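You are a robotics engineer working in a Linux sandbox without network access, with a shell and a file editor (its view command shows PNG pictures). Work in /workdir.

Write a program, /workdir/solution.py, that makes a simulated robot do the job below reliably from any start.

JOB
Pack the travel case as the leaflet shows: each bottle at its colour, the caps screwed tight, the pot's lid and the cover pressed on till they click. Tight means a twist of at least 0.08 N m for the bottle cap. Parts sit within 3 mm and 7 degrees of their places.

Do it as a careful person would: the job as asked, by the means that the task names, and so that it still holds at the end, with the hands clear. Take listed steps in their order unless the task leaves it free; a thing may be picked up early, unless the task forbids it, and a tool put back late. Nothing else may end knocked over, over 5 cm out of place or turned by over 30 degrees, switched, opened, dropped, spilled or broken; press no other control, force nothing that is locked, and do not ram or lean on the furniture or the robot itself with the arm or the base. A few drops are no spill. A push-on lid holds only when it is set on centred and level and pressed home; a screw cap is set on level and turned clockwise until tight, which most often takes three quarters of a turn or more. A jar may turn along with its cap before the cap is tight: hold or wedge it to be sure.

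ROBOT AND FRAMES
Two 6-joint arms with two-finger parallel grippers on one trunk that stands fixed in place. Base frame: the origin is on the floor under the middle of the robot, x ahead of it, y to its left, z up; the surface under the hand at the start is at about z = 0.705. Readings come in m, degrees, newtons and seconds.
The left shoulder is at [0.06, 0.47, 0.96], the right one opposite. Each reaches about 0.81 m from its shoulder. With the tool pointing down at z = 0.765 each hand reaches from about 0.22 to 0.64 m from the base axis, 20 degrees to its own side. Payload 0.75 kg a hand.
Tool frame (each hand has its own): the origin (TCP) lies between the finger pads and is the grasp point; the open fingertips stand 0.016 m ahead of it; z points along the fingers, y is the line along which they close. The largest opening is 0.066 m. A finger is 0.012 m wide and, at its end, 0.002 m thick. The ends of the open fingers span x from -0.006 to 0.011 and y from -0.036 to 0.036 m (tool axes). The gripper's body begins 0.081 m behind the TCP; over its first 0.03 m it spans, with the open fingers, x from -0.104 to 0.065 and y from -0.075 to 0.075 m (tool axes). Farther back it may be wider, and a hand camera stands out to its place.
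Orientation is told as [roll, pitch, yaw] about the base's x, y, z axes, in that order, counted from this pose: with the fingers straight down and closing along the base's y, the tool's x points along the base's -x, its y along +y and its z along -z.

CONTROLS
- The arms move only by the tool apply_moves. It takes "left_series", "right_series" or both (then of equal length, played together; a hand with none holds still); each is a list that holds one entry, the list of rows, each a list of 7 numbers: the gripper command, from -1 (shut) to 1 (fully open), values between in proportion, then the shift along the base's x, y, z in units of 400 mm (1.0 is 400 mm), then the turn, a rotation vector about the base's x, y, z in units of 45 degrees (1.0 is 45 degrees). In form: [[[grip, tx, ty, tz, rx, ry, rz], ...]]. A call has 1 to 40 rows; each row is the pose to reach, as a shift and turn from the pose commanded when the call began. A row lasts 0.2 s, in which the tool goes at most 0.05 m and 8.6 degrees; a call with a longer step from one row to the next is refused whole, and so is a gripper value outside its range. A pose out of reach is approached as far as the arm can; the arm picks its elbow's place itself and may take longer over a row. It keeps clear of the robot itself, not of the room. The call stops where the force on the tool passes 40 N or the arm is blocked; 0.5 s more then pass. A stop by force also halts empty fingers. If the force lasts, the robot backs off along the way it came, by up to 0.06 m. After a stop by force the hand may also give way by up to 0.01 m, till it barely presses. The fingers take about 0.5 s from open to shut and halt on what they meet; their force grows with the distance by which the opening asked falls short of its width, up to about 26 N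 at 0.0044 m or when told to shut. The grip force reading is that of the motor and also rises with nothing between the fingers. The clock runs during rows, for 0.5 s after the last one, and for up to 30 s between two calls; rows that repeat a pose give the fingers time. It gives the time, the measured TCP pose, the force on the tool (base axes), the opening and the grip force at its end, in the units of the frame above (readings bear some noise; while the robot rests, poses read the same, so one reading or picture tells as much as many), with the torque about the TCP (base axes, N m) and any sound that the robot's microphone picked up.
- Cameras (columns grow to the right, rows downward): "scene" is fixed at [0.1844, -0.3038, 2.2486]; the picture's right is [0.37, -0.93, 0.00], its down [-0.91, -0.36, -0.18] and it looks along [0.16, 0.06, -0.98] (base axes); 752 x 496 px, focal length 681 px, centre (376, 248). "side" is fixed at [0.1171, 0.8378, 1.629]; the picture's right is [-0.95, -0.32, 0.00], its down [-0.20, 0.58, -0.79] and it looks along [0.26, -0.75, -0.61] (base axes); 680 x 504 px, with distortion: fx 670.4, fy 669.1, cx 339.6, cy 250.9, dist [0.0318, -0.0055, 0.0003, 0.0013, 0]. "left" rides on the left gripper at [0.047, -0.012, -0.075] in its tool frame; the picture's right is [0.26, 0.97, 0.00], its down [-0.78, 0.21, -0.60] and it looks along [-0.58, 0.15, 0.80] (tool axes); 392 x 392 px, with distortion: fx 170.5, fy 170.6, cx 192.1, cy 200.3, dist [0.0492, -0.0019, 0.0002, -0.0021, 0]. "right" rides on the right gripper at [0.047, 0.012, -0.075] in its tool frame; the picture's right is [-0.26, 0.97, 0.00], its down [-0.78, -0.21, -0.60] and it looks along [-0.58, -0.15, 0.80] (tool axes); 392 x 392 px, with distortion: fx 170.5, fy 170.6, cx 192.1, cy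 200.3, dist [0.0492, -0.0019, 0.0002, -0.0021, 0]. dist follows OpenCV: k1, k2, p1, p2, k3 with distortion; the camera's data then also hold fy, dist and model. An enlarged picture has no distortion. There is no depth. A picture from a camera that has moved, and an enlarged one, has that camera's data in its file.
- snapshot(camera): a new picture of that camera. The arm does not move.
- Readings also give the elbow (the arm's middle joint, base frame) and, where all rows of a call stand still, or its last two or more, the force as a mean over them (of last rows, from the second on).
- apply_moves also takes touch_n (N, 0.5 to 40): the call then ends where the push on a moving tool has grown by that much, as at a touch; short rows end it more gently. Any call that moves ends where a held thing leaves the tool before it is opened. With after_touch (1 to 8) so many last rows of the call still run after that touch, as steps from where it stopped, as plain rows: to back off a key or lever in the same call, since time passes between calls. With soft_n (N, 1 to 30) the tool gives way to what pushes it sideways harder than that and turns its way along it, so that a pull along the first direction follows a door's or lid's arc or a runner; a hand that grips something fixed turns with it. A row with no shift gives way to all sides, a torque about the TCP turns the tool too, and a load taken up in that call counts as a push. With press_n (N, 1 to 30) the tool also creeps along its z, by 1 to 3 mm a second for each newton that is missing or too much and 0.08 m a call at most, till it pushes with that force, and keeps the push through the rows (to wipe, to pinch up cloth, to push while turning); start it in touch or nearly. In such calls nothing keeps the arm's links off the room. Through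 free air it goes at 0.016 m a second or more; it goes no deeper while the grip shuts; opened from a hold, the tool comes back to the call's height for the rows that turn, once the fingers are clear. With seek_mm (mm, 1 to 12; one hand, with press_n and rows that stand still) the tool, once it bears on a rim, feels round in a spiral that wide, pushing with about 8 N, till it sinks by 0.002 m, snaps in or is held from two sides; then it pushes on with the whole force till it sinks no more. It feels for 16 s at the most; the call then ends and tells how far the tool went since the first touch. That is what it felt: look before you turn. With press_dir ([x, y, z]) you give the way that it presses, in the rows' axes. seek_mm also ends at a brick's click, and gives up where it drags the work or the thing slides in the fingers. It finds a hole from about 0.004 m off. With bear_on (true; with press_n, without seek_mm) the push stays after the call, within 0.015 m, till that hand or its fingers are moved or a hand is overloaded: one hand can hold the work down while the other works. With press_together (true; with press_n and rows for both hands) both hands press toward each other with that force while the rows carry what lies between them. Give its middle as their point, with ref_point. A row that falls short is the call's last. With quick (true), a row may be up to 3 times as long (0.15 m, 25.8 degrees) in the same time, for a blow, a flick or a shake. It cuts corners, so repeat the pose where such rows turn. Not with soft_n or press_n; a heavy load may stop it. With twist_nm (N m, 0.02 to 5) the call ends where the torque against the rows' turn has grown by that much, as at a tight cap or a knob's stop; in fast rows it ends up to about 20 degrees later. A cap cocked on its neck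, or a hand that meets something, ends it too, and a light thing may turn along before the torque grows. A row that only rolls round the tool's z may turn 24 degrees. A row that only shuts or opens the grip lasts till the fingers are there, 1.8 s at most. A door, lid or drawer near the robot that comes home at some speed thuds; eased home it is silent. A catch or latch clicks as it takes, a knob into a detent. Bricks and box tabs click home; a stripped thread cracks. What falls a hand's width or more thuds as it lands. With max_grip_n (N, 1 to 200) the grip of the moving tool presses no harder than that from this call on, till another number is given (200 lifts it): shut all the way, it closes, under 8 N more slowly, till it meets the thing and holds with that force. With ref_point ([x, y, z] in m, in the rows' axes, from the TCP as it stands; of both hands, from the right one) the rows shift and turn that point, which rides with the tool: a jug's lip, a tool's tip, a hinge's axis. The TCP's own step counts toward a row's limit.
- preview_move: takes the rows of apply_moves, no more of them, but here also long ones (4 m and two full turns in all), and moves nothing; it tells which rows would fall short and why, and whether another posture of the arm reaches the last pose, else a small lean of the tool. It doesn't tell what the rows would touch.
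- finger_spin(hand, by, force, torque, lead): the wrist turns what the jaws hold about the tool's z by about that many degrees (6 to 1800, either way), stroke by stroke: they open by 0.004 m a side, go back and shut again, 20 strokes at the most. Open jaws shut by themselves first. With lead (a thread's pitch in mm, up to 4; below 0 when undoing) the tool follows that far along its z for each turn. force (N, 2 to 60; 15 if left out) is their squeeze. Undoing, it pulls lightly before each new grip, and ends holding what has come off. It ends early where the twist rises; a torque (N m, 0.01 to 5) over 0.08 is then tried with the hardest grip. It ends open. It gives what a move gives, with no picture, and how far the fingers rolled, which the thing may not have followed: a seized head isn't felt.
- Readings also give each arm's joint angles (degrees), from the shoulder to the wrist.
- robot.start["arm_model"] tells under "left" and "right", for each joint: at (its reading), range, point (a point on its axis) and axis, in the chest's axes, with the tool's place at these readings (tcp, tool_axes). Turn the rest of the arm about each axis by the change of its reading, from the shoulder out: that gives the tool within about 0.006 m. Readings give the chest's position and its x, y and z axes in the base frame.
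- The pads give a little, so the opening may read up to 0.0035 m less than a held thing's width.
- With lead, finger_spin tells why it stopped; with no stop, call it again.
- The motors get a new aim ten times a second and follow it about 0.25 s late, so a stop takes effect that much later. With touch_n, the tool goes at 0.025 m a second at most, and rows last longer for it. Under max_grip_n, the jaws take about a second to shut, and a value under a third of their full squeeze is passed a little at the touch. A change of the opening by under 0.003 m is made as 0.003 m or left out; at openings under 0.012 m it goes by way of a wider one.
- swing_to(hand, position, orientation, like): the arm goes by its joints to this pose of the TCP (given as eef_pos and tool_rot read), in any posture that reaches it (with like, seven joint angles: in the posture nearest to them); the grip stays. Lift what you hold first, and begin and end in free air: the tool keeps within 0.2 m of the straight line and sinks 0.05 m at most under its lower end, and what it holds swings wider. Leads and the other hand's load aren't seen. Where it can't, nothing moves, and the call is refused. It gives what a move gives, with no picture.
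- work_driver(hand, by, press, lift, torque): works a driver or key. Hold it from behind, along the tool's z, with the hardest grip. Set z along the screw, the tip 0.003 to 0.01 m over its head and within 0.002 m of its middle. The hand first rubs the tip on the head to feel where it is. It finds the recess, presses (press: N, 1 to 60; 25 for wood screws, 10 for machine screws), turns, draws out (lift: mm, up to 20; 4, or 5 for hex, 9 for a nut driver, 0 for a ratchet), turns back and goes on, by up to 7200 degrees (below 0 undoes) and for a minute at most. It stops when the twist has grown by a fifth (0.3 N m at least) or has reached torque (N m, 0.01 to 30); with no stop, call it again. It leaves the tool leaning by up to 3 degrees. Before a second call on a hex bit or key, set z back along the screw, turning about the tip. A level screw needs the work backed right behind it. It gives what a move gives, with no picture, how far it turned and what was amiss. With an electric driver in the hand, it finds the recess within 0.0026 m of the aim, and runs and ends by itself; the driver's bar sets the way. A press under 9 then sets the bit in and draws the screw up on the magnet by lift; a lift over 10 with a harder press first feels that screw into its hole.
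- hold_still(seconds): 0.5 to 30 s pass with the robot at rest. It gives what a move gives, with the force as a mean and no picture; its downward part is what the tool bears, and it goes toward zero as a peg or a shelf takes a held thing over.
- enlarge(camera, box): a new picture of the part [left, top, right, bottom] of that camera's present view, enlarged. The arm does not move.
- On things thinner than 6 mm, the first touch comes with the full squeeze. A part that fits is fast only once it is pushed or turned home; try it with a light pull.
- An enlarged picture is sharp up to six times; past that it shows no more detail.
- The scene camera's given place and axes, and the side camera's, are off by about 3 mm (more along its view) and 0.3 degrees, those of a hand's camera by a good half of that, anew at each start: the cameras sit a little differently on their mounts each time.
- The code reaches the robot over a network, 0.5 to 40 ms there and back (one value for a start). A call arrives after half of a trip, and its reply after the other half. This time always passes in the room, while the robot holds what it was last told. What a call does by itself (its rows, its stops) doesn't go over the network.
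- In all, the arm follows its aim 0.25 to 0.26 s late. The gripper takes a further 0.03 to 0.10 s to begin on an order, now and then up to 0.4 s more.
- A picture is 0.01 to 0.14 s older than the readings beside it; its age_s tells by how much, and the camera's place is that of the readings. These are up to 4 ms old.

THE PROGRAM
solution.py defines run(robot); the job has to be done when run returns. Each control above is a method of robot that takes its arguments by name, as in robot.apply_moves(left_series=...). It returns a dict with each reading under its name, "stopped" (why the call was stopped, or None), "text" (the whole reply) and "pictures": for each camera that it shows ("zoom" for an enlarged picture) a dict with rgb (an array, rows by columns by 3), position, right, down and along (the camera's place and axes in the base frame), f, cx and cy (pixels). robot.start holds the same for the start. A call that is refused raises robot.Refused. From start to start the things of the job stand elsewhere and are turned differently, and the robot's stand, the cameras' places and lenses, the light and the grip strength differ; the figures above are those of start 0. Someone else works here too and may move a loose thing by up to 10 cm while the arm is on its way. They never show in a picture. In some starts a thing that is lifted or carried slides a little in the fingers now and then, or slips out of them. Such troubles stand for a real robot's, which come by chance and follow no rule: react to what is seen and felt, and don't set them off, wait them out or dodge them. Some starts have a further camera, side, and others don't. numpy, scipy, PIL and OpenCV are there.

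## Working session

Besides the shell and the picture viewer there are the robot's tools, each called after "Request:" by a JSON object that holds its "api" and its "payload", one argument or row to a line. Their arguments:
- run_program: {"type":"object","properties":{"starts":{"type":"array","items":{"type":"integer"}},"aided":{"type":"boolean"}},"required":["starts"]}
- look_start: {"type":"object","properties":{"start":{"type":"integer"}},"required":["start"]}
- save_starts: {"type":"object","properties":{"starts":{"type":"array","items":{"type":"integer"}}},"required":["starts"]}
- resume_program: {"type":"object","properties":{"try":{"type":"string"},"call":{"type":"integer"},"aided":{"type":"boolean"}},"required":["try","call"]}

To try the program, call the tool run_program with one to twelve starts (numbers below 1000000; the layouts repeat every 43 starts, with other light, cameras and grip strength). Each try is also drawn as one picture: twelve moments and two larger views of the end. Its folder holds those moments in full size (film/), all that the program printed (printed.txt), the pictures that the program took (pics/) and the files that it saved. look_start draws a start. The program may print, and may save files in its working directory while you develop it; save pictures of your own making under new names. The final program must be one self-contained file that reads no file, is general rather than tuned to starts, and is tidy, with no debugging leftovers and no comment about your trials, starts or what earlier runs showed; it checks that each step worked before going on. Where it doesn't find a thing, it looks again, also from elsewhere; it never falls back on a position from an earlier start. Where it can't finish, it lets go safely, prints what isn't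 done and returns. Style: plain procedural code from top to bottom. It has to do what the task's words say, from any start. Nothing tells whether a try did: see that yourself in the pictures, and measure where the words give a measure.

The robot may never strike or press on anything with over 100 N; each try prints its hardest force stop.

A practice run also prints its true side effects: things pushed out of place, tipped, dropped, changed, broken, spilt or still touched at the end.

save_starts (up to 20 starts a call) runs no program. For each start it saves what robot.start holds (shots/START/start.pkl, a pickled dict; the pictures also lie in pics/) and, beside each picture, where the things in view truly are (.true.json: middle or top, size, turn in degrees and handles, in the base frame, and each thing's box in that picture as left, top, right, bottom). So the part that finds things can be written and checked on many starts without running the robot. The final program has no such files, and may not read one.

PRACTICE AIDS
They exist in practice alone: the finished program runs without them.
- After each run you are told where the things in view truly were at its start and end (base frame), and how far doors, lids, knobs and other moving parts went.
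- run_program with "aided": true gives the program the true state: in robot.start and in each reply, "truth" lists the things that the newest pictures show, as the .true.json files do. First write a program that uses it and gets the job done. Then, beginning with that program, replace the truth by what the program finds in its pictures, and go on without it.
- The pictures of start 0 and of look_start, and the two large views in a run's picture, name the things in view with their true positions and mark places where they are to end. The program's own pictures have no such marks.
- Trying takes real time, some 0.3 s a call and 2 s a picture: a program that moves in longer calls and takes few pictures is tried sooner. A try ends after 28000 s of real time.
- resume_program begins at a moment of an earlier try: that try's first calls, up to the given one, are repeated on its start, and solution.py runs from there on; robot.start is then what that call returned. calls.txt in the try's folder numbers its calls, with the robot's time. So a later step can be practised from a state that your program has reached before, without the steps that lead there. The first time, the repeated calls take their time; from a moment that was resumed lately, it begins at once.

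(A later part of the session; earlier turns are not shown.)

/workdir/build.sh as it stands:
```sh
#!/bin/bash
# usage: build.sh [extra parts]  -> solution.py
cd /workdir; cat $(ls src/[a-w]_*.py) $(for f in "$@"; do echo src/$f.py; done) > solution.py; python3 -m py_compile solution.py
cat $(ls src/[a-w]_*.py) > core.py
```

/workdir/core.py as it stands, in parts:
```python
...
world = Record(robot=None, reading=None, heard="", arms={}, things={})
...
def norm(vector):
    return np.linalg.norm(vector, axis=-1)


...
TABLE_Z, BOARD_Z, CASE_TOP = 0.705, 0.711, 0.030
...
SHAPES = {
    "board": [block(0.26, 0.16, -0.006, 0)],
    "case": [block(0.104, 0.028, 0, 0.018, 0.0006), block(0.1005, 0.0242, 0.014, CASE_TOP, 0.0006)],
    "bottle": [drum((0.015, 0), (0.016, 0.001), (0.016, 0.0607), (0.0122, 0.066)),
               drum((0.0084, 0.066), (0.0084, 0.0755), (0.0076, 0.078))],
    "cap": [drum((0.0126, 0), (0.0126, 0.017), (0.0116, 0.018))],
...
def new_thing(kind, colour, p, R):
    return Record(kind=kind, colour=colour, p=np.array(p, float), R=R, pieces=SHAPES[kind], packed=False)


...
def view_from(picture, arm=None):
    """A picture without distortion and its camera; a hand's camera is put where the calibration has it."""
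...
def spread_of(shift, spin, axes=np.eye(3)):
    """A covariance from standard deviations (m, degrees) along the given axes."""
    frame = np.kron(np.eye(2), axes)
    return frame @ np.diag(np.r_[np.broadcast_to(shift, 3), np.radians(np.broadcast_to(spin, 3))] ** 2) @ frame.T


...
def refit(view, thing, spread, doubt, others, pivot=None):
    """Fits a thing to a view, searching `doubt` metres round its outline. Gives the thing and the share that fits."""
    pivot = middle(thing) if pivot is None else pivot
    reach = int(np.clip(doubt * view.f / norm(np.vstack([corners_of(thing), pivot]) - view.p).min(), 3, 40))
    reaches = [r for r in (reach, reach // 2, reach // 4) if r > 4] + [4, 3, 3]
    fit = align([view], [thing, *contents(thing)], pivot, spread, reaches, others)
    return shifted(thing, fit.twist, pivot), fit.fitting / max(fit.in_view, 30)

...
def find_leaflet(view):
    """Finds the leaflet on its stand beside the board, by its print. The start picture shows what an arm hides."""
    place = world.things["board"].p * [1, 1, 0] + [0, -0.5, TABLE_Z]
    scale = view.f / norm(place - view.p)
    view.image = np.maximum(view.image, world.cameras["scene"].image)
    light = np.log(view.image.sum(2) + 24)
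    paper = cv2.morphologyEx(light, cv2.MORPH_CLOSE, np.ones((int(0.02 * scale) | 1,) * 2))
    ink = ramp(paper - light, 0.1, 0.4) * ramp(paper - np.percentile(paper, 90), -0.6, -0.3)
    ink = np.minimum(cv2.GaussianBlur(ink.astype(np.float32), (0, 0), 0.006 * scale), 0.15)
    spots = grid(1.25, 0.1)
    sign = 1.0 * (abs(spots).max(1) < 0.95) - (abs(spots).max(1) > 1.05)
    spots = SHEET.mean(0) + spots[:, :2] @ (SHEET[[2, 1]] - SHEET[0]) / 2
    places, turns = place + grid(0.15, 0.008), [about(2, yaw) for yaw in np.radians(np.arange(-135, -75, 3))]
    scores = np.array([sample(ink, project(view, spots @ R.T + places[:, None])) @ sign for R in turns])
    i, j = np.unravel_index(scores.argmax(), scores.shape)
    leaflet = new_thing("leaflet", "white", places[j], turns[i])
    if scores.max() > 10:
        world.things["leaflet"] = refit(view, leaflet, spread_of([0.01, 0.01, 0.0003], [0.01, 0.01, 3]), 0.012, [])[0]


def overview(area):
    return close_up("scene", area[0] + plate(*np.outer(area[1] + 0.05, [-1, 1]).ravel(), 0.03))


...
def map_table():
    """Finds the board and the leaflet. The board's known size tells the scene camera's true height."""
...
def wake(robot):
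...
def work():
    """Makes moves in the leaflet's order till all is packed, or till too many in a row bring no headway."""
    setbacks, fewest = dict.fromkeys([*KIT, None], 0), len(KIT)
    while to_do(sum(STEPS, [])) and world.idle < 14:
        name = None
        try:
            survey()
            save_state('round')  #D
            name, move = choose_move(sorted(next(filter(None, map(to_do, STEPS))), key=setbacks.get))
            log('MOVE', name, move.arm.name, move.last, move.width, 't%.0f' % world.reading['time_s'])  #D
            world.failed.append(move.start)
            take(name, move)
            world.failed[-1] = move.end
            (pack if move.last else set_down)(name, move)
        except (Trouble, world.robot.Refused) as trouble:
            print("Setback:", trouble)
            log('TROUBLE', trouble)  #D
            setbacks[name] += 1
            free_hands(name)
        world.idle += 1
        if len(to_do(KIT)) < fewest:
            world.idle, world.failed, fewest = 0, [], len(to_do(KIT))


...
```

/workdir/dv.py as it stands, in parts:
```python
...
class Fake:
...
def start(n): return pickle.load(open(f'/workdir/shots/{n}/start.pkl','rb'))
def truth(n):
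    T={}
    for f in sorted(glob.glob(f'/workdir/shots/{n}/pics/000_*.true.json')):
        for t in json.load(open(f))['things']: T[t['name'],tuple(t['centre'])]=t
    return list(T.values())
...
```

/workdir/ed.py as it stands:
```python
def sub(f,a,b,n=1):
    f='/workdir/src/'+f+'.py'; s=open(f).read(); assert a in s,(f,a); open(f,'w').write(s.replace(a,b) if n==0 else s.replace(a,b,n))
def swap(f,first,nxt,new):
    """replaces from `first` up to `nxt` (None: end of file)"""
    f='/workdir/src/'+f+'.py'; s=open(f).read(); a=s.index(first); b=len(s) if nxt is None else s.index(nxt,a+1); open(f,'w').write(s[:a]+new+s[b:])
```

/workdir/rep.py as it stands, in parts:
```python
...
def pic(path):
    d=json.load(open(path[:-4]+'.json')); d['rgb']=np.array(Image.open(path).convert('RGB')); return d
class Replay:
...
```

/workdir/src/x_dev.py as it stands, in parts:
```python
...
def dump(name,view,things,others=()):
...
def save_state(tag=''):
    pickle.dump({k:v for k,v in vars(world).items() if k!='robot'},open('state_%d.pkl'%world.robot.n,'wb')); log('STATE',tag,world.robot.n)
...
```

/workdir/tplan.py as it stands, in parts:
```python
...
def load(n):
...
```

View /workdir/tmp/a.png

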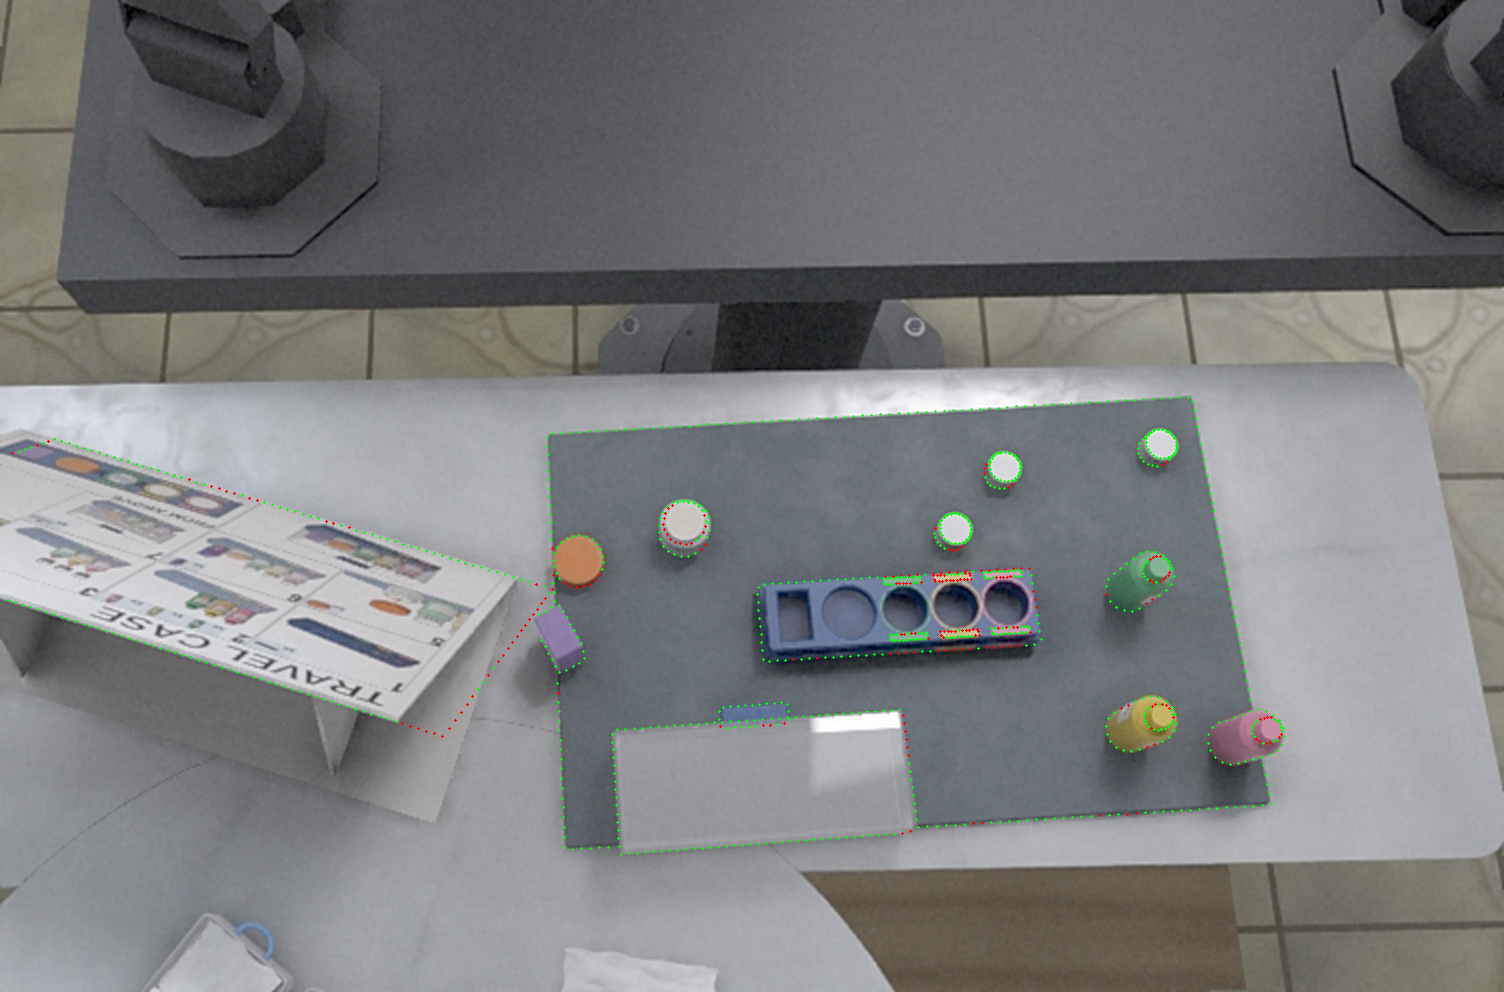

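```bash
cd /workdir && cat > tleaf2.py <<'F'
from rep import *
import re
def leaf_truth(n):
    for m in (n,n%43):
        for t in (truth(m) if os.path.exists(f'shots/{m}') else []):
            if 'leaf' in t['name']: return t
cases=[]
for d in sorted(glob.glob('runs/0[2-4]*'))[::-1]:
    n=int(d.split('start')[1])
    if n in [c[0] for c in cases]: continue
    sc=sorted(f for f in glob.glob(d+'/pics/0*_scene.png') if not f.endswith('000_scene.png'))
    if not sc or not os.path.exists(d+'/pics/000_scene.png'): continue
    st=sorted(glob.glob(d+'/state_*.pkl'))
    if st: w=pickle.load(open(st[0],'rb')); board,shift=w['things'].get('board'),w.get('scene_shift')
    elif '049' in d:
        r=Replay(d[5:],125); r.start=dict(r.start,pictures={k:pic(f'{d}/pics/000_{k}.png') for k in('scene','left','right')}); wake(r); map_table(); board,shift=world.things['board'],world.scene_shift
    else: continue
    if shift is None: continue
    cases.append((n,d,sc[0],board,shift,leaf_truth(n)))
pickle.dump(cases,open('tmp/leafcases.pkl','wb')); print(len(cases),[(c[0],c[5] is not None) for c in cases])
F
OMP_NUM_THREADS=1 timeout 550 python3 tleaf2.py
```

```text
97 [(132, False), (131, True), (130, True), (129, True), (128, False), (127, False), (125, False), (124, False), (123, False), (122, False), (120, True), (119, False), (118, True), (117, False), (115, True), (114, False), (113, True), (112, True), (111, False), (110, False), (109, False), (108, False), (107, False), (106, True), (99, False), (98, True), (96, True), (95, True), (93, False), (92, True), (105, False), (104, True), (103, True), (102, True), (101, True), (100, True), (97, False), (94, False), (91, True), (90, True), (89, False), (88, True), (87, False), (86, True), (42, False), (126, False), (121, True), (116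, False), (41, False), (40, False), (39, False), (38, False), (37, False), (36, False), (35, True), (34, True), (33, False), (32, True), (31, False), (30, False), (70, True), (69, True), (68, False), (67, False), (66, False), (62, False), (61, True), (59, True), (52, True), (49, True), (47, True), (45, True), (72, True), (71, False), (64, False), (60, True), (58, True), (54, False), (53, True), (44, False), (65, False), (63, True), (57, True), (56, False), (55, True), (51, False), (50, False), (46, False), (6, True), (5, True), (27, True), (20, True), (19, False), (0, True), (1, False), (18, True), (14, True)]
```

```bash
cd /workdir && cat > tleaf3.py <<'F'
from rep import *
cases=pickle.load(open('tmp/leafcases.pkl','rb'))
EX={119:(0.401,-0.694,-106),122:(0.524,-0.649,-107),124:(0.438,-0.538,-107),125:(0.405,-0.5,-108),127:(0.462,-0.55,-108),132:(0.458,-0.548,-106),123:(0.466,-0.486,-112),128:(0.454,-0.637,-109)}
EX={k%43:v for k,v in EX.items()}
for c in cases:
    if c[5]: EX.setdefault(c[0]%43,(*c[5]['centre'][:2],c[5]['yaw']))
st=start(125); out=[]
for n,d,sc,board,shift,t in cases[int(sys.argv[1])::2]:
    wake(Fake(dict(st,pictures={k:pic(f'{d}/pics/000_{k}.png') for k in('scene','left','right')})))
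    world.scene_shift=shift; board.pieces=SHAPES['board']; world.things['board']=board
    t0=time.time(); find_leaflet(view_from(pic(sc))); L=world.things.get('leaflet'); t=EX.get(n%43)
    if L is None: print(n,'none'); continue
    if t is None: print(n,'no truth',((L.p-board.p)*1e3).round()) if abs((L.p-board.p)[1]+.52)>.025 else 0; continue
    e=(L.p-[t[0],t[1],TABLE_Z])@L.R*1e3; a=np.degrees(np.arctan2(L.R[1,0],L.R[0,0]))-t[2]
    out.append(abs(e[:2]))
    if abs(e).max()>9 or abs(a)>2: print(n,e.round(),a.round(1),'%.1fs'%(time.time()-t0))
print(len(out),np.percentile(out,[50,90,100],axis=0).T)
F
export OMP_NUM_THREADS=1; (python3 tleaf3.py 0 > tmp/l0.txt &  python3 tleaf3.py 1 > tmp/l1.txt; wait); cat tmp/l0.txt tmp/l1.txt
```

```text
128 [-16.  -4.  -0.] -0.0 0.8s
125 [-30.  -4.   0.] -0.2 1.0s
123 [11.  6.  0.] 0.2 1.0s
118 [-25.  -4.   0.] 0.1 0.9s
113 [-25.  -5.   0.] 0.1 1.0s
96 [-18.  -2.   0.] 0.4 0.9s
41 [-19.  -4.   0.] -3.2 1.0s
37 [-13. -10.  -0.] -2.6 1.0s
33 [ -4. -17.  -0.] 0.4 1.1s
72 [-25.  -3.   0.] 0.1 0.9s
58 [  9. -11.   0.] 0.1 1.0s
57 [  1. -11.  -0.] -0.3 0.9s
55 [  4. -10.   0.] -0.7 0.9s
6 [-16.   5.  -0.] 0.3 0.9s
35 [[ 5.89 22.36 29.84]
 [ 4.05 10.02 16.93]]
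131 [-14.   3.   0.] 0.1 1.2s
112 [-20.  -7.   0.] 0.3 1.0s
38 [-26.  -6.   0.] -0.5 0.9s
69 [ 3. -6.  0.] -8.4 0.9s
60 [-16.   1.  -0.] 0.3 1.0s
63 [-27.  -2.   0.] -0.1 1.0s
20 [-18.  -1.   0.] -0.3 0.9s
33 [[ 4.18 17.52 26.77]
 [ 3.18  6.76  8.83]]
```

```bash
cd /workdir && python3 - <<'F'
from ed import *
sub('g_find','''    leaflet = new_thing("leaflet", "white", places[j], turns[i])
    if scores.max() > 10:
        world.things["leaflet"] = refit(view, leaflet, spread_of([0.01, 0.01, 0.0003], [0.01, 0.01, 3]), 0.012, [])[0]
''','''    if scores.max() > 10:
        trials = [new_thing("leaflet", "white", places[j] + along * turns[i][:, 0], turns[i])
                  for along in np.linspace(-0.02, 0.04, 7)]
        fits = [refit(view, trial, spread_of([0.01, 0.01, 0.0003], [0.01, 0.01, 3]), 0.012, []) for trial in trials]
        log('leaflet', [('%.0f' % ((f.p - places[j]) @ f.R[:, 0] * 1e3), '%.2f' % s) for f, s in fits])  #D
        world.things["leaflet"] = max(fits, key=lambda fit: fit[1])[0]
''')
F
./build.sh x_dev; sed -i 's/    t0=time.time(); find_leaflet/    LL=[]; S.log=lambda *a:LL.append(a[1]); t0=time.time(); find_leaflet/; s/print(n,e.round(),a.round(1),/print(n,e.round(),a.round(1)," ".join(a+":"+b for a,b in LL[0]),/' tleaf3.py
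export OMP_NUM_THREADS=1; (python3 tleaf3.py 0 > tmp/l0.txt &  python3 tleaf3.py 1 > tmp/l1.txt; wait); cat tmp/l0.txt tmp/l1.txt
```

```text
123 [11.  6.  0.] 0.2 -8:0.66 8:0.98 8:0.99 8:0.98 8:0.97 24:0.66 46:0.63 0.9s
33 [ -4. -17.   0.] 0.5 -11:0.54 -5:0.59 10:0.72 10:0.73 10:0.76 23:0.65 35:0.56 0.9s
58 [  9. -11.   0.] 0.1 -14:0.53 2:0.73 2:0.74 2:0.73 13:0.52 25:0.42 42:0.46 0.9s
53 [15. -1. -0.] 0.3 -20:0.68 -13:0.66 4:0.69 17:0.81 17:0.79 17:0.79 25:0.82 0.9s
57 [  1. -11.  -0.] -0.3 -23:0.44 -4:0.51 8:0.74 8:0.74 17:0.57 20:0.56 36:0.43 1.0s
55 [  4. -10.   0.] -0.7 -18:0.80 3:0.94 3:0.95 3:0.95 16:0.76 34:0.72 40:0.72 0.9s
6 [12.  5. -0.] 0.3 -12:0.71 -4:0.68 1:0.73 10:0.79 29:0.85 29:0.85 29:0.84 0.9s
35 [[ 4.04  8.83 15.41]
 [ 3.78  8.99 17.01]]
119 [-12.  -2.  -0.] 0.3 -20:0.45 1:0.78 8:0.77 8:0.77 18:0.68 25:0.65 48:0.64 0.9s
69 [-9. -5.  0.] -7.8 -21:0.44 -5:0.44 7:0.44 12:0.37 20:0.40 28:0.38 39:0.34 0.9s
59 [-25.  -0.   0.] -0.2 -12:0.81 -12:0.81 14:0.78 14:0.78 14:0.78 29:0.73 44:0.74 0.9s
49 [ 9.  4. -0.] 0.2 -16:0.72 -12:0.71 15:0.83 15:0.84 15:0.84 20:0.87 47:0.70 0.9s
33 [[ 3.56  9.1  25.49]
 [ 3.12  6.82  8.83]]
```

```bash
cd /workdir && python3 - <<'F'
from ed import *
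swap('g_find','''    if scores.max() > 10:
        trials''','''

def overview''','''    if scores.max() > 10:
        place, R, spread = places[j] + 0.01 * turns[i][:, 0], turns[i], spread_of([0.01, 0.01, 0.0003], [0.01, 0.01, 3])
        trials = [new_thing("leaflet", "white", place + along * R[:, 0], R) for along in np.linspace(-0.03, 0.03, 7)]
        fits = [refit(view, trial, spread, 0.012, []) for trial in trials]
        log('leaflet', [('%.0f' % ((f.p - place) @ f.R[:, 0] * 1e3), '%.2f' % s) for f, s in fits])  #D
        world.things["leaflet"] = max(fits, key=lambda fit: fit[1] - 2 * norm(fit[0].p - place))[0]
''')
F
./build.sh x_dev; export OMP_NUM_THREADS=1; (python3 tleaf3.py 0 > tmp/l0.txt &  python3 tleaf3.py 1 > tmp/l1.txt; wait); cut -c1-40 tmp/l0.txt tmp/l1.txt; python3 tang.py 039_start92 039_start93 039_start95 039_start96 039_start98 039_start99 039_start100 039_start101 039_start102 039_start103 039_start104 039_start105 | cut -c1-200
```

```text
123 [11.  6.  0.] 0.2 -18:0.66 -2:0.98 -
33 [ -4. -17.   0.] 0.5 -21:0.54 -15:0.5
58 [  9. -11.   0.] 0.1 -24:0.53 -8:0.73
57 [  1. -11.  -0.] -0.3 -33:0.44 -14:0.
55 [  4. -10.   0.] -0.7 -28:0.80 -7:0.9
6 [12.  5. -0.] 0.3 -22:0.71 -14:0.68 -9
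35 [[ 4.04  7.83 12.12]
 [ 3.78  8.99 17.01]]
119 [-12.  -2.  -0.] 0.3 -30:0.45 -9:0.7
104 [9. 6. 0.] 0.0 -25:0.69 -17:0.73 -2:
69 [ 3. -6.  0.] -8.4 -31:0.44 -15:0.44 
49 [ 9.  4. -0.] 0.2 -26:0.72 -22:0.71 5
33 [[ 3.1   7.8  12.02]
 [ 3.12  6.82  8.83]]
039_start92
  pi | 13N 709 b141 F19/16 M0.09 lag0.5 | 16N 709 b278 F18/16 M0.15 lag0.9 | 20N 719 b284 F20/17 M0.09 lag0.7
  ye | 13N 711 b104 F21/16 M0.10 lag0.8 | 16N 712 b286 F21/15 M0.06 lag0.3 | 20N 720 b276 F21/18 M0.09 lag0.9
  gr | 13N 710 b93 F20/14 M0.05 lag0.5 | 16N 720 b285 F22/17 M0.16 lag1.0 | 20N 720 b271 F22/18 M0.05 lag0.3
039_start93
  pi | 13N 712 b143 F20/15 M0.05 lag0.4 | 16N 721 b285 F20/20 M0.08 lag0.5 | 20N 721 b283 F20/17 M0.11 lag0.2
  ye | 13N 707 b151 F17/17 M0.10 lag0.6 | 16N 711 b293 F16/16 M0.10 lag0.8 | 20N 720 b270 F24/16 M0.09 lag0.5
  gr | 13N 712 b163 F16/17 M0.10 lag0.5 | 16N 715 b212 F20/0 M0.00 lag0.0 T67 | 20N 720 b289 F26/23 M0.14 lag0.7
039_start95
  pi | 13N 710 b7 F19/2 M0.00 lag0.0 T14 | 16N 713 b8 F19/3 M-0.02 lag0.0 T-138 | 20N 716 b3 F23/2 M-0.06 lag0.0 T-140
  ye | 13N 709 b4 F14/4 M-0.06 lag0.0 T-19 | 16N 712 b14 F22/3 M-0.04 lag0.0 T-130 | 20N 717 b9 F23/4 M-0.05 lag0.0 T-136
  gr | 13N 713 b24 F20/4 M-0.02 lag0.0 T22 | 16N 713 b21 F16/3 M-0.01 lag0.0 T-126 | 20N 717 b11 F24/1 M-0.05 lag0.0 T-136
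039_start96
  pi | 13N 709 b20 F16/0 M-0.02 lag0.0 T23 | 16N 714 b290 F16/12 M0.09 lag1.5 | 20N 715 b188 F19/3 M-0.04 lag0.0 T38
  ye | 13N 708 b144 F17/14 M0.10 lag0.3 | 16N 709 b288 F17/17 M0.10 lag0.8 | 20N 708 b288 F20/20 M0.17 lag0.5
  gr | 13N 705 b141 F18/13 M0.11 lag0.8 | 16N 709 b293 F19/16 M0.10 lag0.7 | 20N 713 b298 F21/23 M0.15 lag0.4
039_start98
  pi | 5N 703 b153 F8/10 M0.10 lag0.9 | 13N 713 b284 F16/14 M0.12 lag0.8 | 16N 713 b283 F21/16 M0.07 lag0.6 | 20N 720 b287 F23/24 M0.06 lag0.2
  ye | 13N 710 b123 F16/14 M0.07 lag0.7 | 16N 711 b293 F23/19 M0.08 lag1.0 | 20N 720 b274 F25/21 M0.16 lag0.7
  gr
  gr | 13N 711 b126 F18/16 M0.07 lag0.5 | 16N 719 b285 F22/18 M0.16 lag1.3 | 20N 720 b289 F23/19 M0.11 lag1.1
039_start99
  pi | 13N 711 b22 F17/3 M0.01 lag0.0 T19 | 16N 711 b19 F18/4 M-0.02 lag0.0 T-128 | 20N 714 b1 F22/4 M-0.04 lag0.0 T-145
  ye | 13N 705 b2 F18/4 M0.00 lag0.0 T20 | 16N 709 b9 F22/3 M-0.02 lag0.0 T-131 | 20N 715 b13 F24/5 M-0.06 lag0.0 T-130
  gr | 13N 709 b14 F16/3 M-0.05 lag0.0 T36 | 16N 710 b-5 F23/1 M-0.02 lag0.0 T-145 | 20N 712 b9 F27/3 M-0.09 lag0.0 T-133
039_start100
  pi | 13N 711 b67 F20/4 M-0.05 lag0.0 T69 | 16N 711 b21 F20/4 M-0.05 lag0.0 T-123 | 20N 713 b11 F22/3 M-0.06 lag0.0 T-136
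  ye | 13N 711 b4 F13/0 M-0.06 lag0.0 T45 | 16N 714 b7 F21/4 M0.00 lag0.0 T-141 | 20N 714 b8 F19/1 M-0.03 lag0.0 T-134
  gr | 13N 707 b109 F17/11 M0.09 lag0.6 | 16N 714 b288 F19/12 M0.08 lag0.6 | 20N 714 b37 F20/4 M-0.10 lag0.0 T-97
039_start101
  pi | 13N 708 b154 F20/18 M0.06 lag0.6 | 16N 711 b291 F20/16 M0.12 lag0.9 | 20N 720 b285 F23/22 M0.17 lag0.8
  ye | 13N 708 b153 F16/14 M0.11 lag0.8 | 16N 711 b292 F21/19 M0.14 lag0.9 | 20N 720 b287 F26/22 M0.15 lag1.2
  gr | 13N 708 b157 F18/16 M0.10 lag0.9 | 16N 713 b290 F18/17 M0.12 lag0.6 | 20N 721 b292 F27/22 M0.11 lag0.7
039_start102
  pi | 13N 711 b151 F14/15 M0.07 lag0.3 | 16N 713 b280 F17/16 M0.07 lag0.5 | 20N 720 b290 F21/20 M0.09 lag0.9
  ye | 13N 709 b158 F18/14 M0.10 lag0.6 | 16N 712 b290 F18/17 M0.07 lag0.4 | 20N 716 b277 F20/19 M0.06 lag0.8
  gr | 13N 711 b137 F14/11 M0.11 lag0.6 | 16N 715 b292 F20/15 M0.04 lag0.0 | 20N 720 b24 F21/2 M-0.03 lag0.0 T-123
039_start103
  pi | 13N 709 b2 F20/4 M-0.01 lag0.0 T7 | 16N 711 b7 F18/4 M-0.02 lag0.0 T-133 | 20N 711 b1 F24/5 M-0.03 lag0.0 T-133
  ye | 13N 710 b144 F16/16 M0.11 lag0.9 | 16N 711 b37 F17/3 M0.02 lag0.0 T-112 | 20N 714 b9 F23/3 M-0.08 lag0.0 T-134
  gr | 13N 708 b155 F19/14 M0.13 lag0.3 | 16N 711 b19 F17/2 M-0.03 lag0.0 T-128 | 20N 713 b0 F21/1 M-0.07 lag0.0 T-141
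039_start104
  pi | 13N 708 b158 F16/11 M0.12 lag0.3 | 16N 710 b296 F15/11 M0.16 lag0.4 | 20N 710 b301 F20/19 M0.17 lag0.6
  ye | 13N 707 b116 F17/13 M0.10 lag0.5 | 16N 708 b279 F16/13 M0.06 lag0.6 | 20N 712 b294 F19/17 M0.12 lag0.9
  gr | 13N 708 b125 F16/12 M0.07 lag0.5 | 16N 708 b294 F16/13 M0.11 lag0.5 | 20N 708 b281 F16/18 M0.09 lag0.9
039_start105
  ye | 13N 709 b165 F16/14 M0.09 lag0.1 | 16N 712 b50 F22/2 M-0.04 lag0.0 T-96 | 20N 713 b3 F24/3 M-0.07 lag0.0 T-134
  pi
  pi
  pi
  pi
  pi | 13N 710 b94 F19/14 M0.09 lag0.4 | 16N 711 b18 F20/4 M-0.02 lag0.0 T-130 | 20N 720 b272 F25/18 M0.10 lag0.4
  gr | 13N 710 b66 F18/4 M-0.02 lag0.0 T45 | 16N 712 b56 F21/3 M-0.04 lag0.0 T-87 | 20N 713 b275 F23/18 M0.12 lag0.5
```

View /workdir/runs/049_start122/film.png

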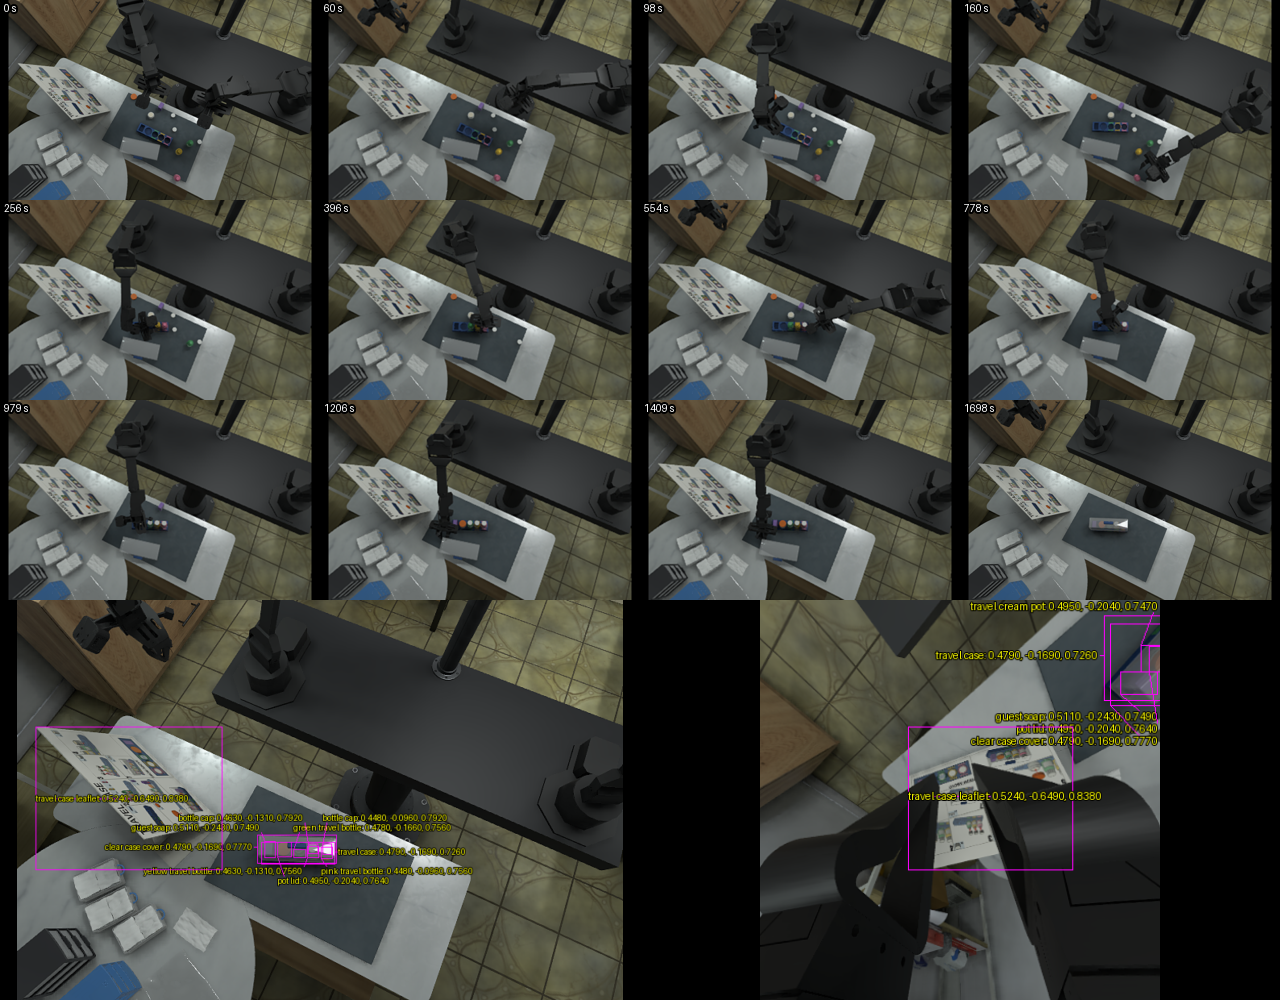

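View /workdir/runs/049_start130/film.png

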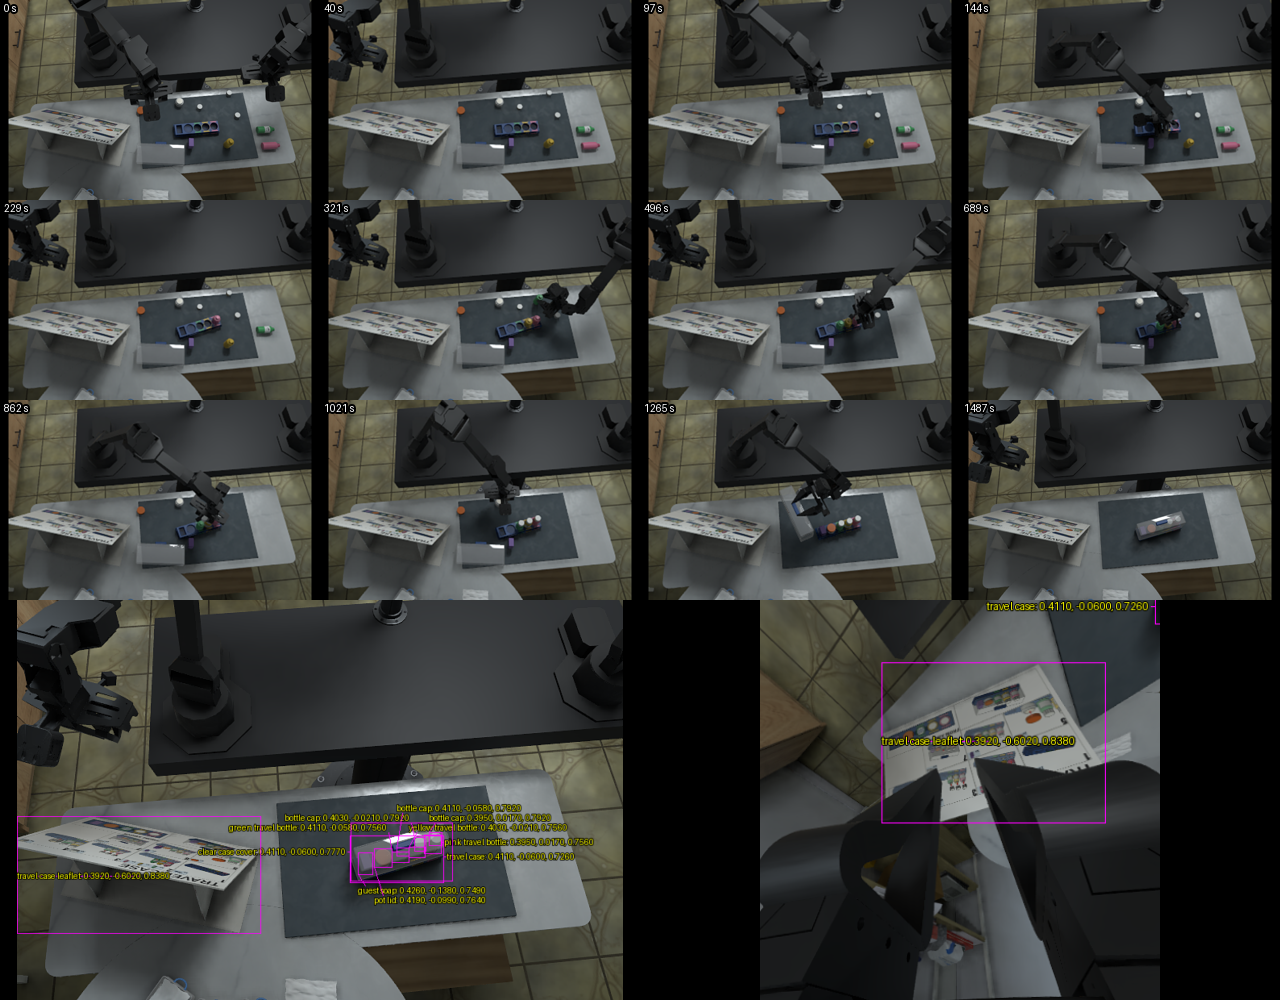

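```bash
cd /workdir; grep -n swing runs/049_start130/calls.txt | tr '\n' ';' | cut -c1-1500; echo; grep -c . runs/049_start122/calls.txt; OMP_NUM_THREADS=1 timeout 500 python3 mock.py 122 130 125
```

```text
1:1 0.8 s swing_to;3:3 6.9 s swing_to;419:419 560.2 s swing_to;569:569 773.5 s swing_to;711:711 1003.2 s swing_to;917:917 1224.1 s swing_to;976:976 1311.1 s swing_to;1031:1031 1398.6 s swing_to;

1156
122 14s ca:r pib:l yeb:r grb:r pic:r yec:r grc:l grc:r po:r li:r so:r co:r2 co:r2 co:l50 co:r14 [-5.0, inf]
130 14s ca:r pib:l yeb:l grb:l grb:r pic:l yec:l yec:r grc:l grc:r po:r li:r so:r co:r50 co:r14 [-2.5, -5.8]
125 7s pib:l yeb:l grb:l pic:l yec:l grc:l po:r li:r so:r co:r50 co:r14 [-4.3, inf]
```

```bash
cd /workdir && python3 - <<'F'
from ed import *
sub('w_main',"""            log('TROUBLE', trouble)  #D
""","""            import traceback; log('TROUBLE', trouble, '/'.join('%s:%d' % (f.name, f.lineno) for f in traceback.extract_tb(trouble.__traceback__)[1:])); save_state('trouble')  #D
""")
F
./build.sh x_dev
```

```text
(no output)
```

Request:
{"api": "run_program", "payload": {
  "starts": [122,130,125,123,136,137],
  "aided": true
}}

```text
start 122: the program ran to its end; ended at 1377 s after 1000 calls; force stops 0; side effects: none; picture: runs/051_start122/film.png
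truly, at the start (base frame, m): travel case middle [0.51, -0.12, 0.726], turned -90.0 degrees; pink travel bottle middle [0.663, 0.084, 0.75], turned -112.0 degrees; yellow travel bottle middle [0.539, 0.04, 0.75], turned 165.0 degrees; green travel bottle middle [0.473, 0.077, 0.75], turned 104.0 degrees; travel cream pot middle [0.42, -0.187, 0.729], turned 21.0 degrees; guest soap middle [0.349, -0.156, 0.739], turned -97.0 degrees; bottle cap middle [0.363, -0.071, 0.72], turned -53.0 degrees; bottle cap middle [0.435, -0.03, 0.72], turned 117.0 degrees; bottle cap middle [0.438, 0.125, 0.72], turned 72.0 degrees; pot lid middle [0.358, -0.335, 0.717], turned -22.0 degrees; clear case cover middle [0.621, -0.156, 0.739], turned 103.0 degrees; travel kit board middle [0.505, -0.12, 0.708], turned -90.0 degrees
truly, at the end (base frame, m): travel case middle [0.484, -0.164, 0.726], turned -65.0 degrees; pink travel bottle middle [0.45, -0.093, 0.756], turned -4.0 degrees; yellow travel bottle middle [0.467, -0.127, 0.756], turned 84.0 degrees; green travel bottle middle [0.482, -0.162, 0.756], turned 45.0 degrees; travel cream pot middle [0.501, -0.199, 0.747], turned -28.0 degrees; guest soap middle [0.518, -0.236, 0.749], turned 116.0 degrees; bottle cap middle [0.45, -0.093, 0.792], turned -115.0 degrees; bottle cap middle [0.482, -0.162, 0.792], turned -172.0 degrees; bottle cap middle [0.467, -0.127, 0.792], turned -153.0 degrees; pot lid middle [0.501, -0.199, 0.764], turned -101.0 degrees; clear case cover middle [0.484, -0.164, 0.777], turned 115.0 degrees; travel case leaflet middle [0.524, -0.649, 0.838], turned -107.0 degrees
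Setback: the right arm was stopped on its way
The case is packed.

start 130: the program ran to its end; ended at 1406 s after 1051 calls; force stops 1, the hardest at 41 N; side effects: none; picture: runs/051_start130/film.png
truly, at the start (base frame, m): travel case middle [0.41, -0.07, 0.726], turned -90.0 degrees; pink travel bottle middle [0.518, 0.254, 0.721], turned 178.0 degrees; yellow travel bottle middle [0.495, 0.059, 0.75], turned -124.0 degrees; green travel bottle middle [0.443, 0.249, 0.721], turned -3.0 degrees; travel cream pot middle [0.275, -0.132, 0.729], turned -117.0 degrees; guest soap middle [0.479, -0.108, 0.739], turned -98.0 degrees; bottle cap middle [0.305, -0.038, 0.72], turned 26.0 degrees; bottle cap middle [0.246, 0.117, 0.72], turned 136.0 degrees; bottle cap middle [0.363, 0.133, 0.72], turned 82.0 degrees; pot lid middle [0.296, -0.319, 0.717], turned -138.0 degrees; clear case cover middle [0.508, -0.245, 0.739], turned -98.0 degrees; travel kit board middle [0.405, -0.07, 0.708], turned -90.0 degrees; travel case leaflet middle [0.392, -0.602, 0.838], turned -107.0 degrees
truly, at the end (base frame, m): travel case middle [0.406, -0.059, 0.726], turned -79.0 degrees; pink travel bottle middle [0.39, 0.018, 0.756], turned -62.0 degrees; yellow travel bottle middle [0.397, -0.019, 0.756], turned 33.0 degrees; green travel bottle middle [0.405, -0.057, 0.756], turned -26.0 degrees; travel cream pot middle [0.413, -0.098, 0.747], turned -28.0 degrees; guest soap middle [0.421, -0.138, 0.749], turned -79.0 degrees; bottle cap middle [0.39, 0.018, 0.792], turned 164.0 degrees; bottle cap middle [0.397, -0.019, 0.792], turned 164.0 degrees; bottle cap middle [0.405, -0.057, 0.792], turned -128.0 degrees; pot lid middle [0.413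, -0.098, 0.764], turned 99.0 degrees; clear case cover middle [0.406, -0.059, 0.777], turned -79.0 degrees; travel case leaflet middle [0.392, -0.602, 0.838], turned -107.0 degrees
Setback: the left arm was stopped on its way
Setback: the cap is not in the fingers as it should be
The case is packed.

start 125: the program ran to its end; ended at 1095 s after 833 calls; force stops 0; side effects: none; picture: runs/051_start125/film.png
truly, at the start (base frame, m): travel case middle [0.415, 0.019, 0.726], turned -88.0 degrees; pink travel bottle middle [0.515, 0.26, 0.75], turned 156.0 degrees; yellow travel bottle middle [0.504, 0.186, 0.75], turned -75.0 degrees; green travel bottle middle [0.398, 0.198, 0.75], turned 154.0 degrees; travel cream pot middle [0.346, -0.141, 0.729], turned 77.0 degrees; guest soap middle [0.433, -0.237, 0.739], turned 118.0 degrees; bottle cap middle [0.351, 0.067, 0.72], turned 155.0 degrees; bottle cap middle [0.302, 0.11, 0.72], turned 104.0 degrees; bottle cap middle [0.286, 0.235, 0.72], turned 127.0 degrees; pot lid middle [0.368, -0.223, 0.717], turned 1.0 degrees; clear case cover middle [0.532, -0.092, 0.739], turned -87.0 degrees; travel kit board middle [0.41, 0.019, 0.708], turned -88.0 degrees; cotton wipe middle [0.69, -0.183, 0.707], its own corners [[0.649, -0.233, 0.706], [0.714, -0.239, 0.708], [0.731, -0.132, 0.706], [0.665, -0.126, 0.707]], 100% lying open
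truly, at the end (base frame, m): travel case middle [0.419, 0.025, 0.726], turned -87.0 degrees; pink travel bottle middle [0.413, 0.104, 0.756], turned 22.0 degrees; yellow travel bottle middle [0.417, 0.066, 0.756], turned 157.0 degrees; green travel bottle middle [0.418, 0.028, 0.756], turned 78.0 degrees; travel cream pot middle [0.422, -0.014, 0.747], turned -11.0 degrees; guest soap middle [0.423, -0.055, 0.749], turned -86.0 degrees; bottle cap middle [0.413, 0.104, 0.792], turned -142.0 degrees; bottle cap middle [0.418, 0.028, 0.792], turned 98.0 degrees; bottle cap middle [0.417, 0.066, 0.792], turned -108.0 degrees; pot lid middle [0.422, -0.014, 0.764], turned -75.0 degrees; clear case cover middle [0.419, 0.025, 0.777], turned 94.0 degrees; travel case leaflet middle [0.405, -0.5, 0.838], turned -108.0 degrees
The case is packed.

start 123: the program ran to its end; ended at 1099 s after 790 calls; force stops 0; side effects: none; picture: runs/051_start123/film.png
truly, at the start (base frame, m): travel case middle [0.378, 0.031, 0.726], turned -154.0 degrees; pink travel bottle middle [0.561, 0.258, 0.75], turned -165.0 degrees; yellow travel bottle middle [0.453, 0.156, 0.75], turned -99.0 degrees; green travel bottle middle [0.412, 0.255, 0.75], turned -83.0 degrees; travel cream pot middle [0.326, -0.11, 0.729], turned -139.0 degrees; guest soap middle [0.394, -0.1, 0.739], turned 75.0 degrees; bottle cap middle [0.36, 0.142, 0.72], turned 145.0 degrees; bottle cap middle [0.333, 0.197, 0.72], turned 7.0 degrees; bottle cap middle [0.327, 0.269, 0.72], turned -90.0 degrees; pot lid middle [0.311, -0.191, 0.717], turned 3.0 degrees; clear case cover middle [0.549, -0.038, 0.739], turned -79.0 degrees; travel kit board middle [0.439, 0.029, 0.708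], turned -91.0 degrees; travel case leaflet middle [0.466, -0.486, 0.838], turned -112.0 degrees; cotton wipe middle [0.74, -0.183, 0.707], its own corners [[0.699, -0.233, 0.706], [0.764, -0.24, 0.708], [0.78, -0.133, 0.706], [0.715, -0.126, 0.707]], 100% lying open
truly, at the end (base frame, m): travel case middle [0.374, 0.036, 0.726], turned -154.0 degrees; pink travel bottle middle [0.445, 0.07, 0.756], turned 137.0 degrees; yellow travel bottle middle [0.411, 0.054, 0.756], turned -76.0 degrees; green travel bottle middle [0.377, 0.038, 0.756], turned -170.0 degrees; travel cream pot middle [0.339, 0.02, 0.747], turned 50.0 degrees; guest soap middle [0.302, 0.002, 0.749], turned 26.0 degrees; bottle cap middle [0.377, 0.038, 0.792], turned -6.0 degrees; bottle cap middle [0.411, 0.054, 0.792], turned -30.0 degrees; bottle cap middle [0.445, 0.07, 0.792], turned 162.0 degrees; pot lid middle [0.339, 0.02, 0.764], turned -2.0 degrees; clear case cover middle [0.374, 0.036, 0.777], turned -154.0 degrees; travel case leaflet middle [0.466, -0.486, 0.838], turned -112.0 degrees
Setback: the cover is not in the fingers as it should be
The case is packed.

start 136: the program ran to its end; ended at 1388 s after 952 calls; force stops 0; side effects: none; picture: runs/051_start136/film.png
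truly, at the start (base frame, m): travel case middle [0.456, -0.02, 0.726], turned -89.0 degrees; pink travel bottle middle [0.508, 0.305, 0.721], turned 4.0 degrees; yellow travel bottle middle [0.55, 0.145, 0.75], turned 24.0 degrees; green travel bottle middle [0.466, 0.175, 0.75], turned 14.0 degrees; travel cream pot middle [0.38, -0.155, 0.729], turned -176.0 degrees; guest soap middle [0.572, 0.016, 0.739], turned -126.0 degrees; bottle cap middle [0.293, 0.068, 0.72], turned 3.0 degrees; bottle cap middle [0.403, 0.125, 0.72], turned 84.0 degrees; bottle cap middle [0.313, 0.157, 0.72], turned 127.0 degrees; pot lid middle [0.406, -0.242, 0.717], turned 34.0 degrees; clear case cover middle [0.593, -0.159, 0.739], turned -55.0 degrees; travel kit board middle [0.451, -0.02, 0.708], turned -89.0 degrees
truly, at the end (base frame, m): travel case middle [0.409, -0.056, 0.726], turned -67.0 degrees; pink travel bottle middle [0.379, 0.017, 0.756], turned 60.0 degrees; yellow travel bottle middle [0.393, -0.018, 0.756], turned -124.0 degrees; green travel bottle middle [0.408, -0.053, 0.756], turned -124.0 degrees; travel cream pot middle [0.425, -0.092, 0.747], turned 119.0 degrees; guest soap middle [0.44, -0.13, 0.749], turned 113.0 degrees; bottle cap middle [0.408, -0.053, 0.792], turned -9.0 degrees; bottle cap middle [0.393, -0.018, 0.792], turned -166.0 degrees; bottle cap middle [0.379, 0.017, 0.792], turned 147.0 degrees; pot lid middle [0.425, -0.092, 0.764], turned -138.0 degrees; clear case cover middle [0.409, -0.056, 0.777], turned 113.0 degrees; travel case leaflet middle [0.456, -0.534, 0.838], turned -107.0 degrees
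The case is packed.
Unsure: the pink cap is screwed down, but its twist was not felt

start 137: the program ran to its end; ended at 1125 s after 811 calls; force stops 0; side effects: none; picture: runs/051_start137/film.png
truly, at the start (base frame, m): travel case middle [0.459, -0.142, 0.726], turned -2.0 degrees; pink travel bottle middle [0.576, 0.053, 0.75], turned 143.0 degrees; yellow travel bottle middle [0.541, -0.034, 0.75], turned -170.0 degrees; green travel bottle middle [0.446, 0.013, 0.75], turned -89.0 degrees; travel cream pot middle [0.385, -0.247, 0.729], turned 35.0 degrees; guest soap middle [0.316, -0.08, 0.739], turned -113.0 degrees; bottle cap middle [0.371, -0.063, 0.72], turned 90.0 degrees; bottle cap middle [0.367, -0.016, 0.72], turned -88.0 degrees; bottle cap middle [0.305, 0.012, 0.72], turned -61.0 degrees; pot lid middle [0.393, -0.423, 0.717], turned 85.0 degrees; clear case cover middle [0.614, -0.298, 0.739], turned 95.0 degrees; travel kit board middle [0.461, -0.172, 0.708], turned -88.0 degrees
truly, at the end (base frame, m): travel case middle [0.458, -0.03, 0.726], turned 0.0 degrees; pink travel bottle middle [0.379, -0.03, 0.756], turned 115.0 degrees; yellow travel bottle middle [0.417, -0.03, 0.756], turned -14.0 degrees; green travel bottle middle [0.454, -0.03, 0.756], turned -81.0 degrees; travel cream pot middle [0.497, -0.031, 0.747], turned 63.0 degrees; guest soap middle [0.538, -0.03, 0.749], turned -180.0 degrees; bottle cap middle [0.417, -0.03, 0.792], turned -63.0 degrees; bottle cap middle [0.454, -0.03, 0.792], turned -72.0 degrees; bottle cap middle [0.379, -0.03, 0.792], turned 1.0 degrees; pot lid middle [0.497, -0.031, 0.764], turned 56.0 degrees; clear case cover middle [0.458, -0.03, 0.777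], turned -180.0 degrees; travel case leaflet middle [0.46, -0.691, 0.838], turned -106.0 degrees
The case is packed.
```

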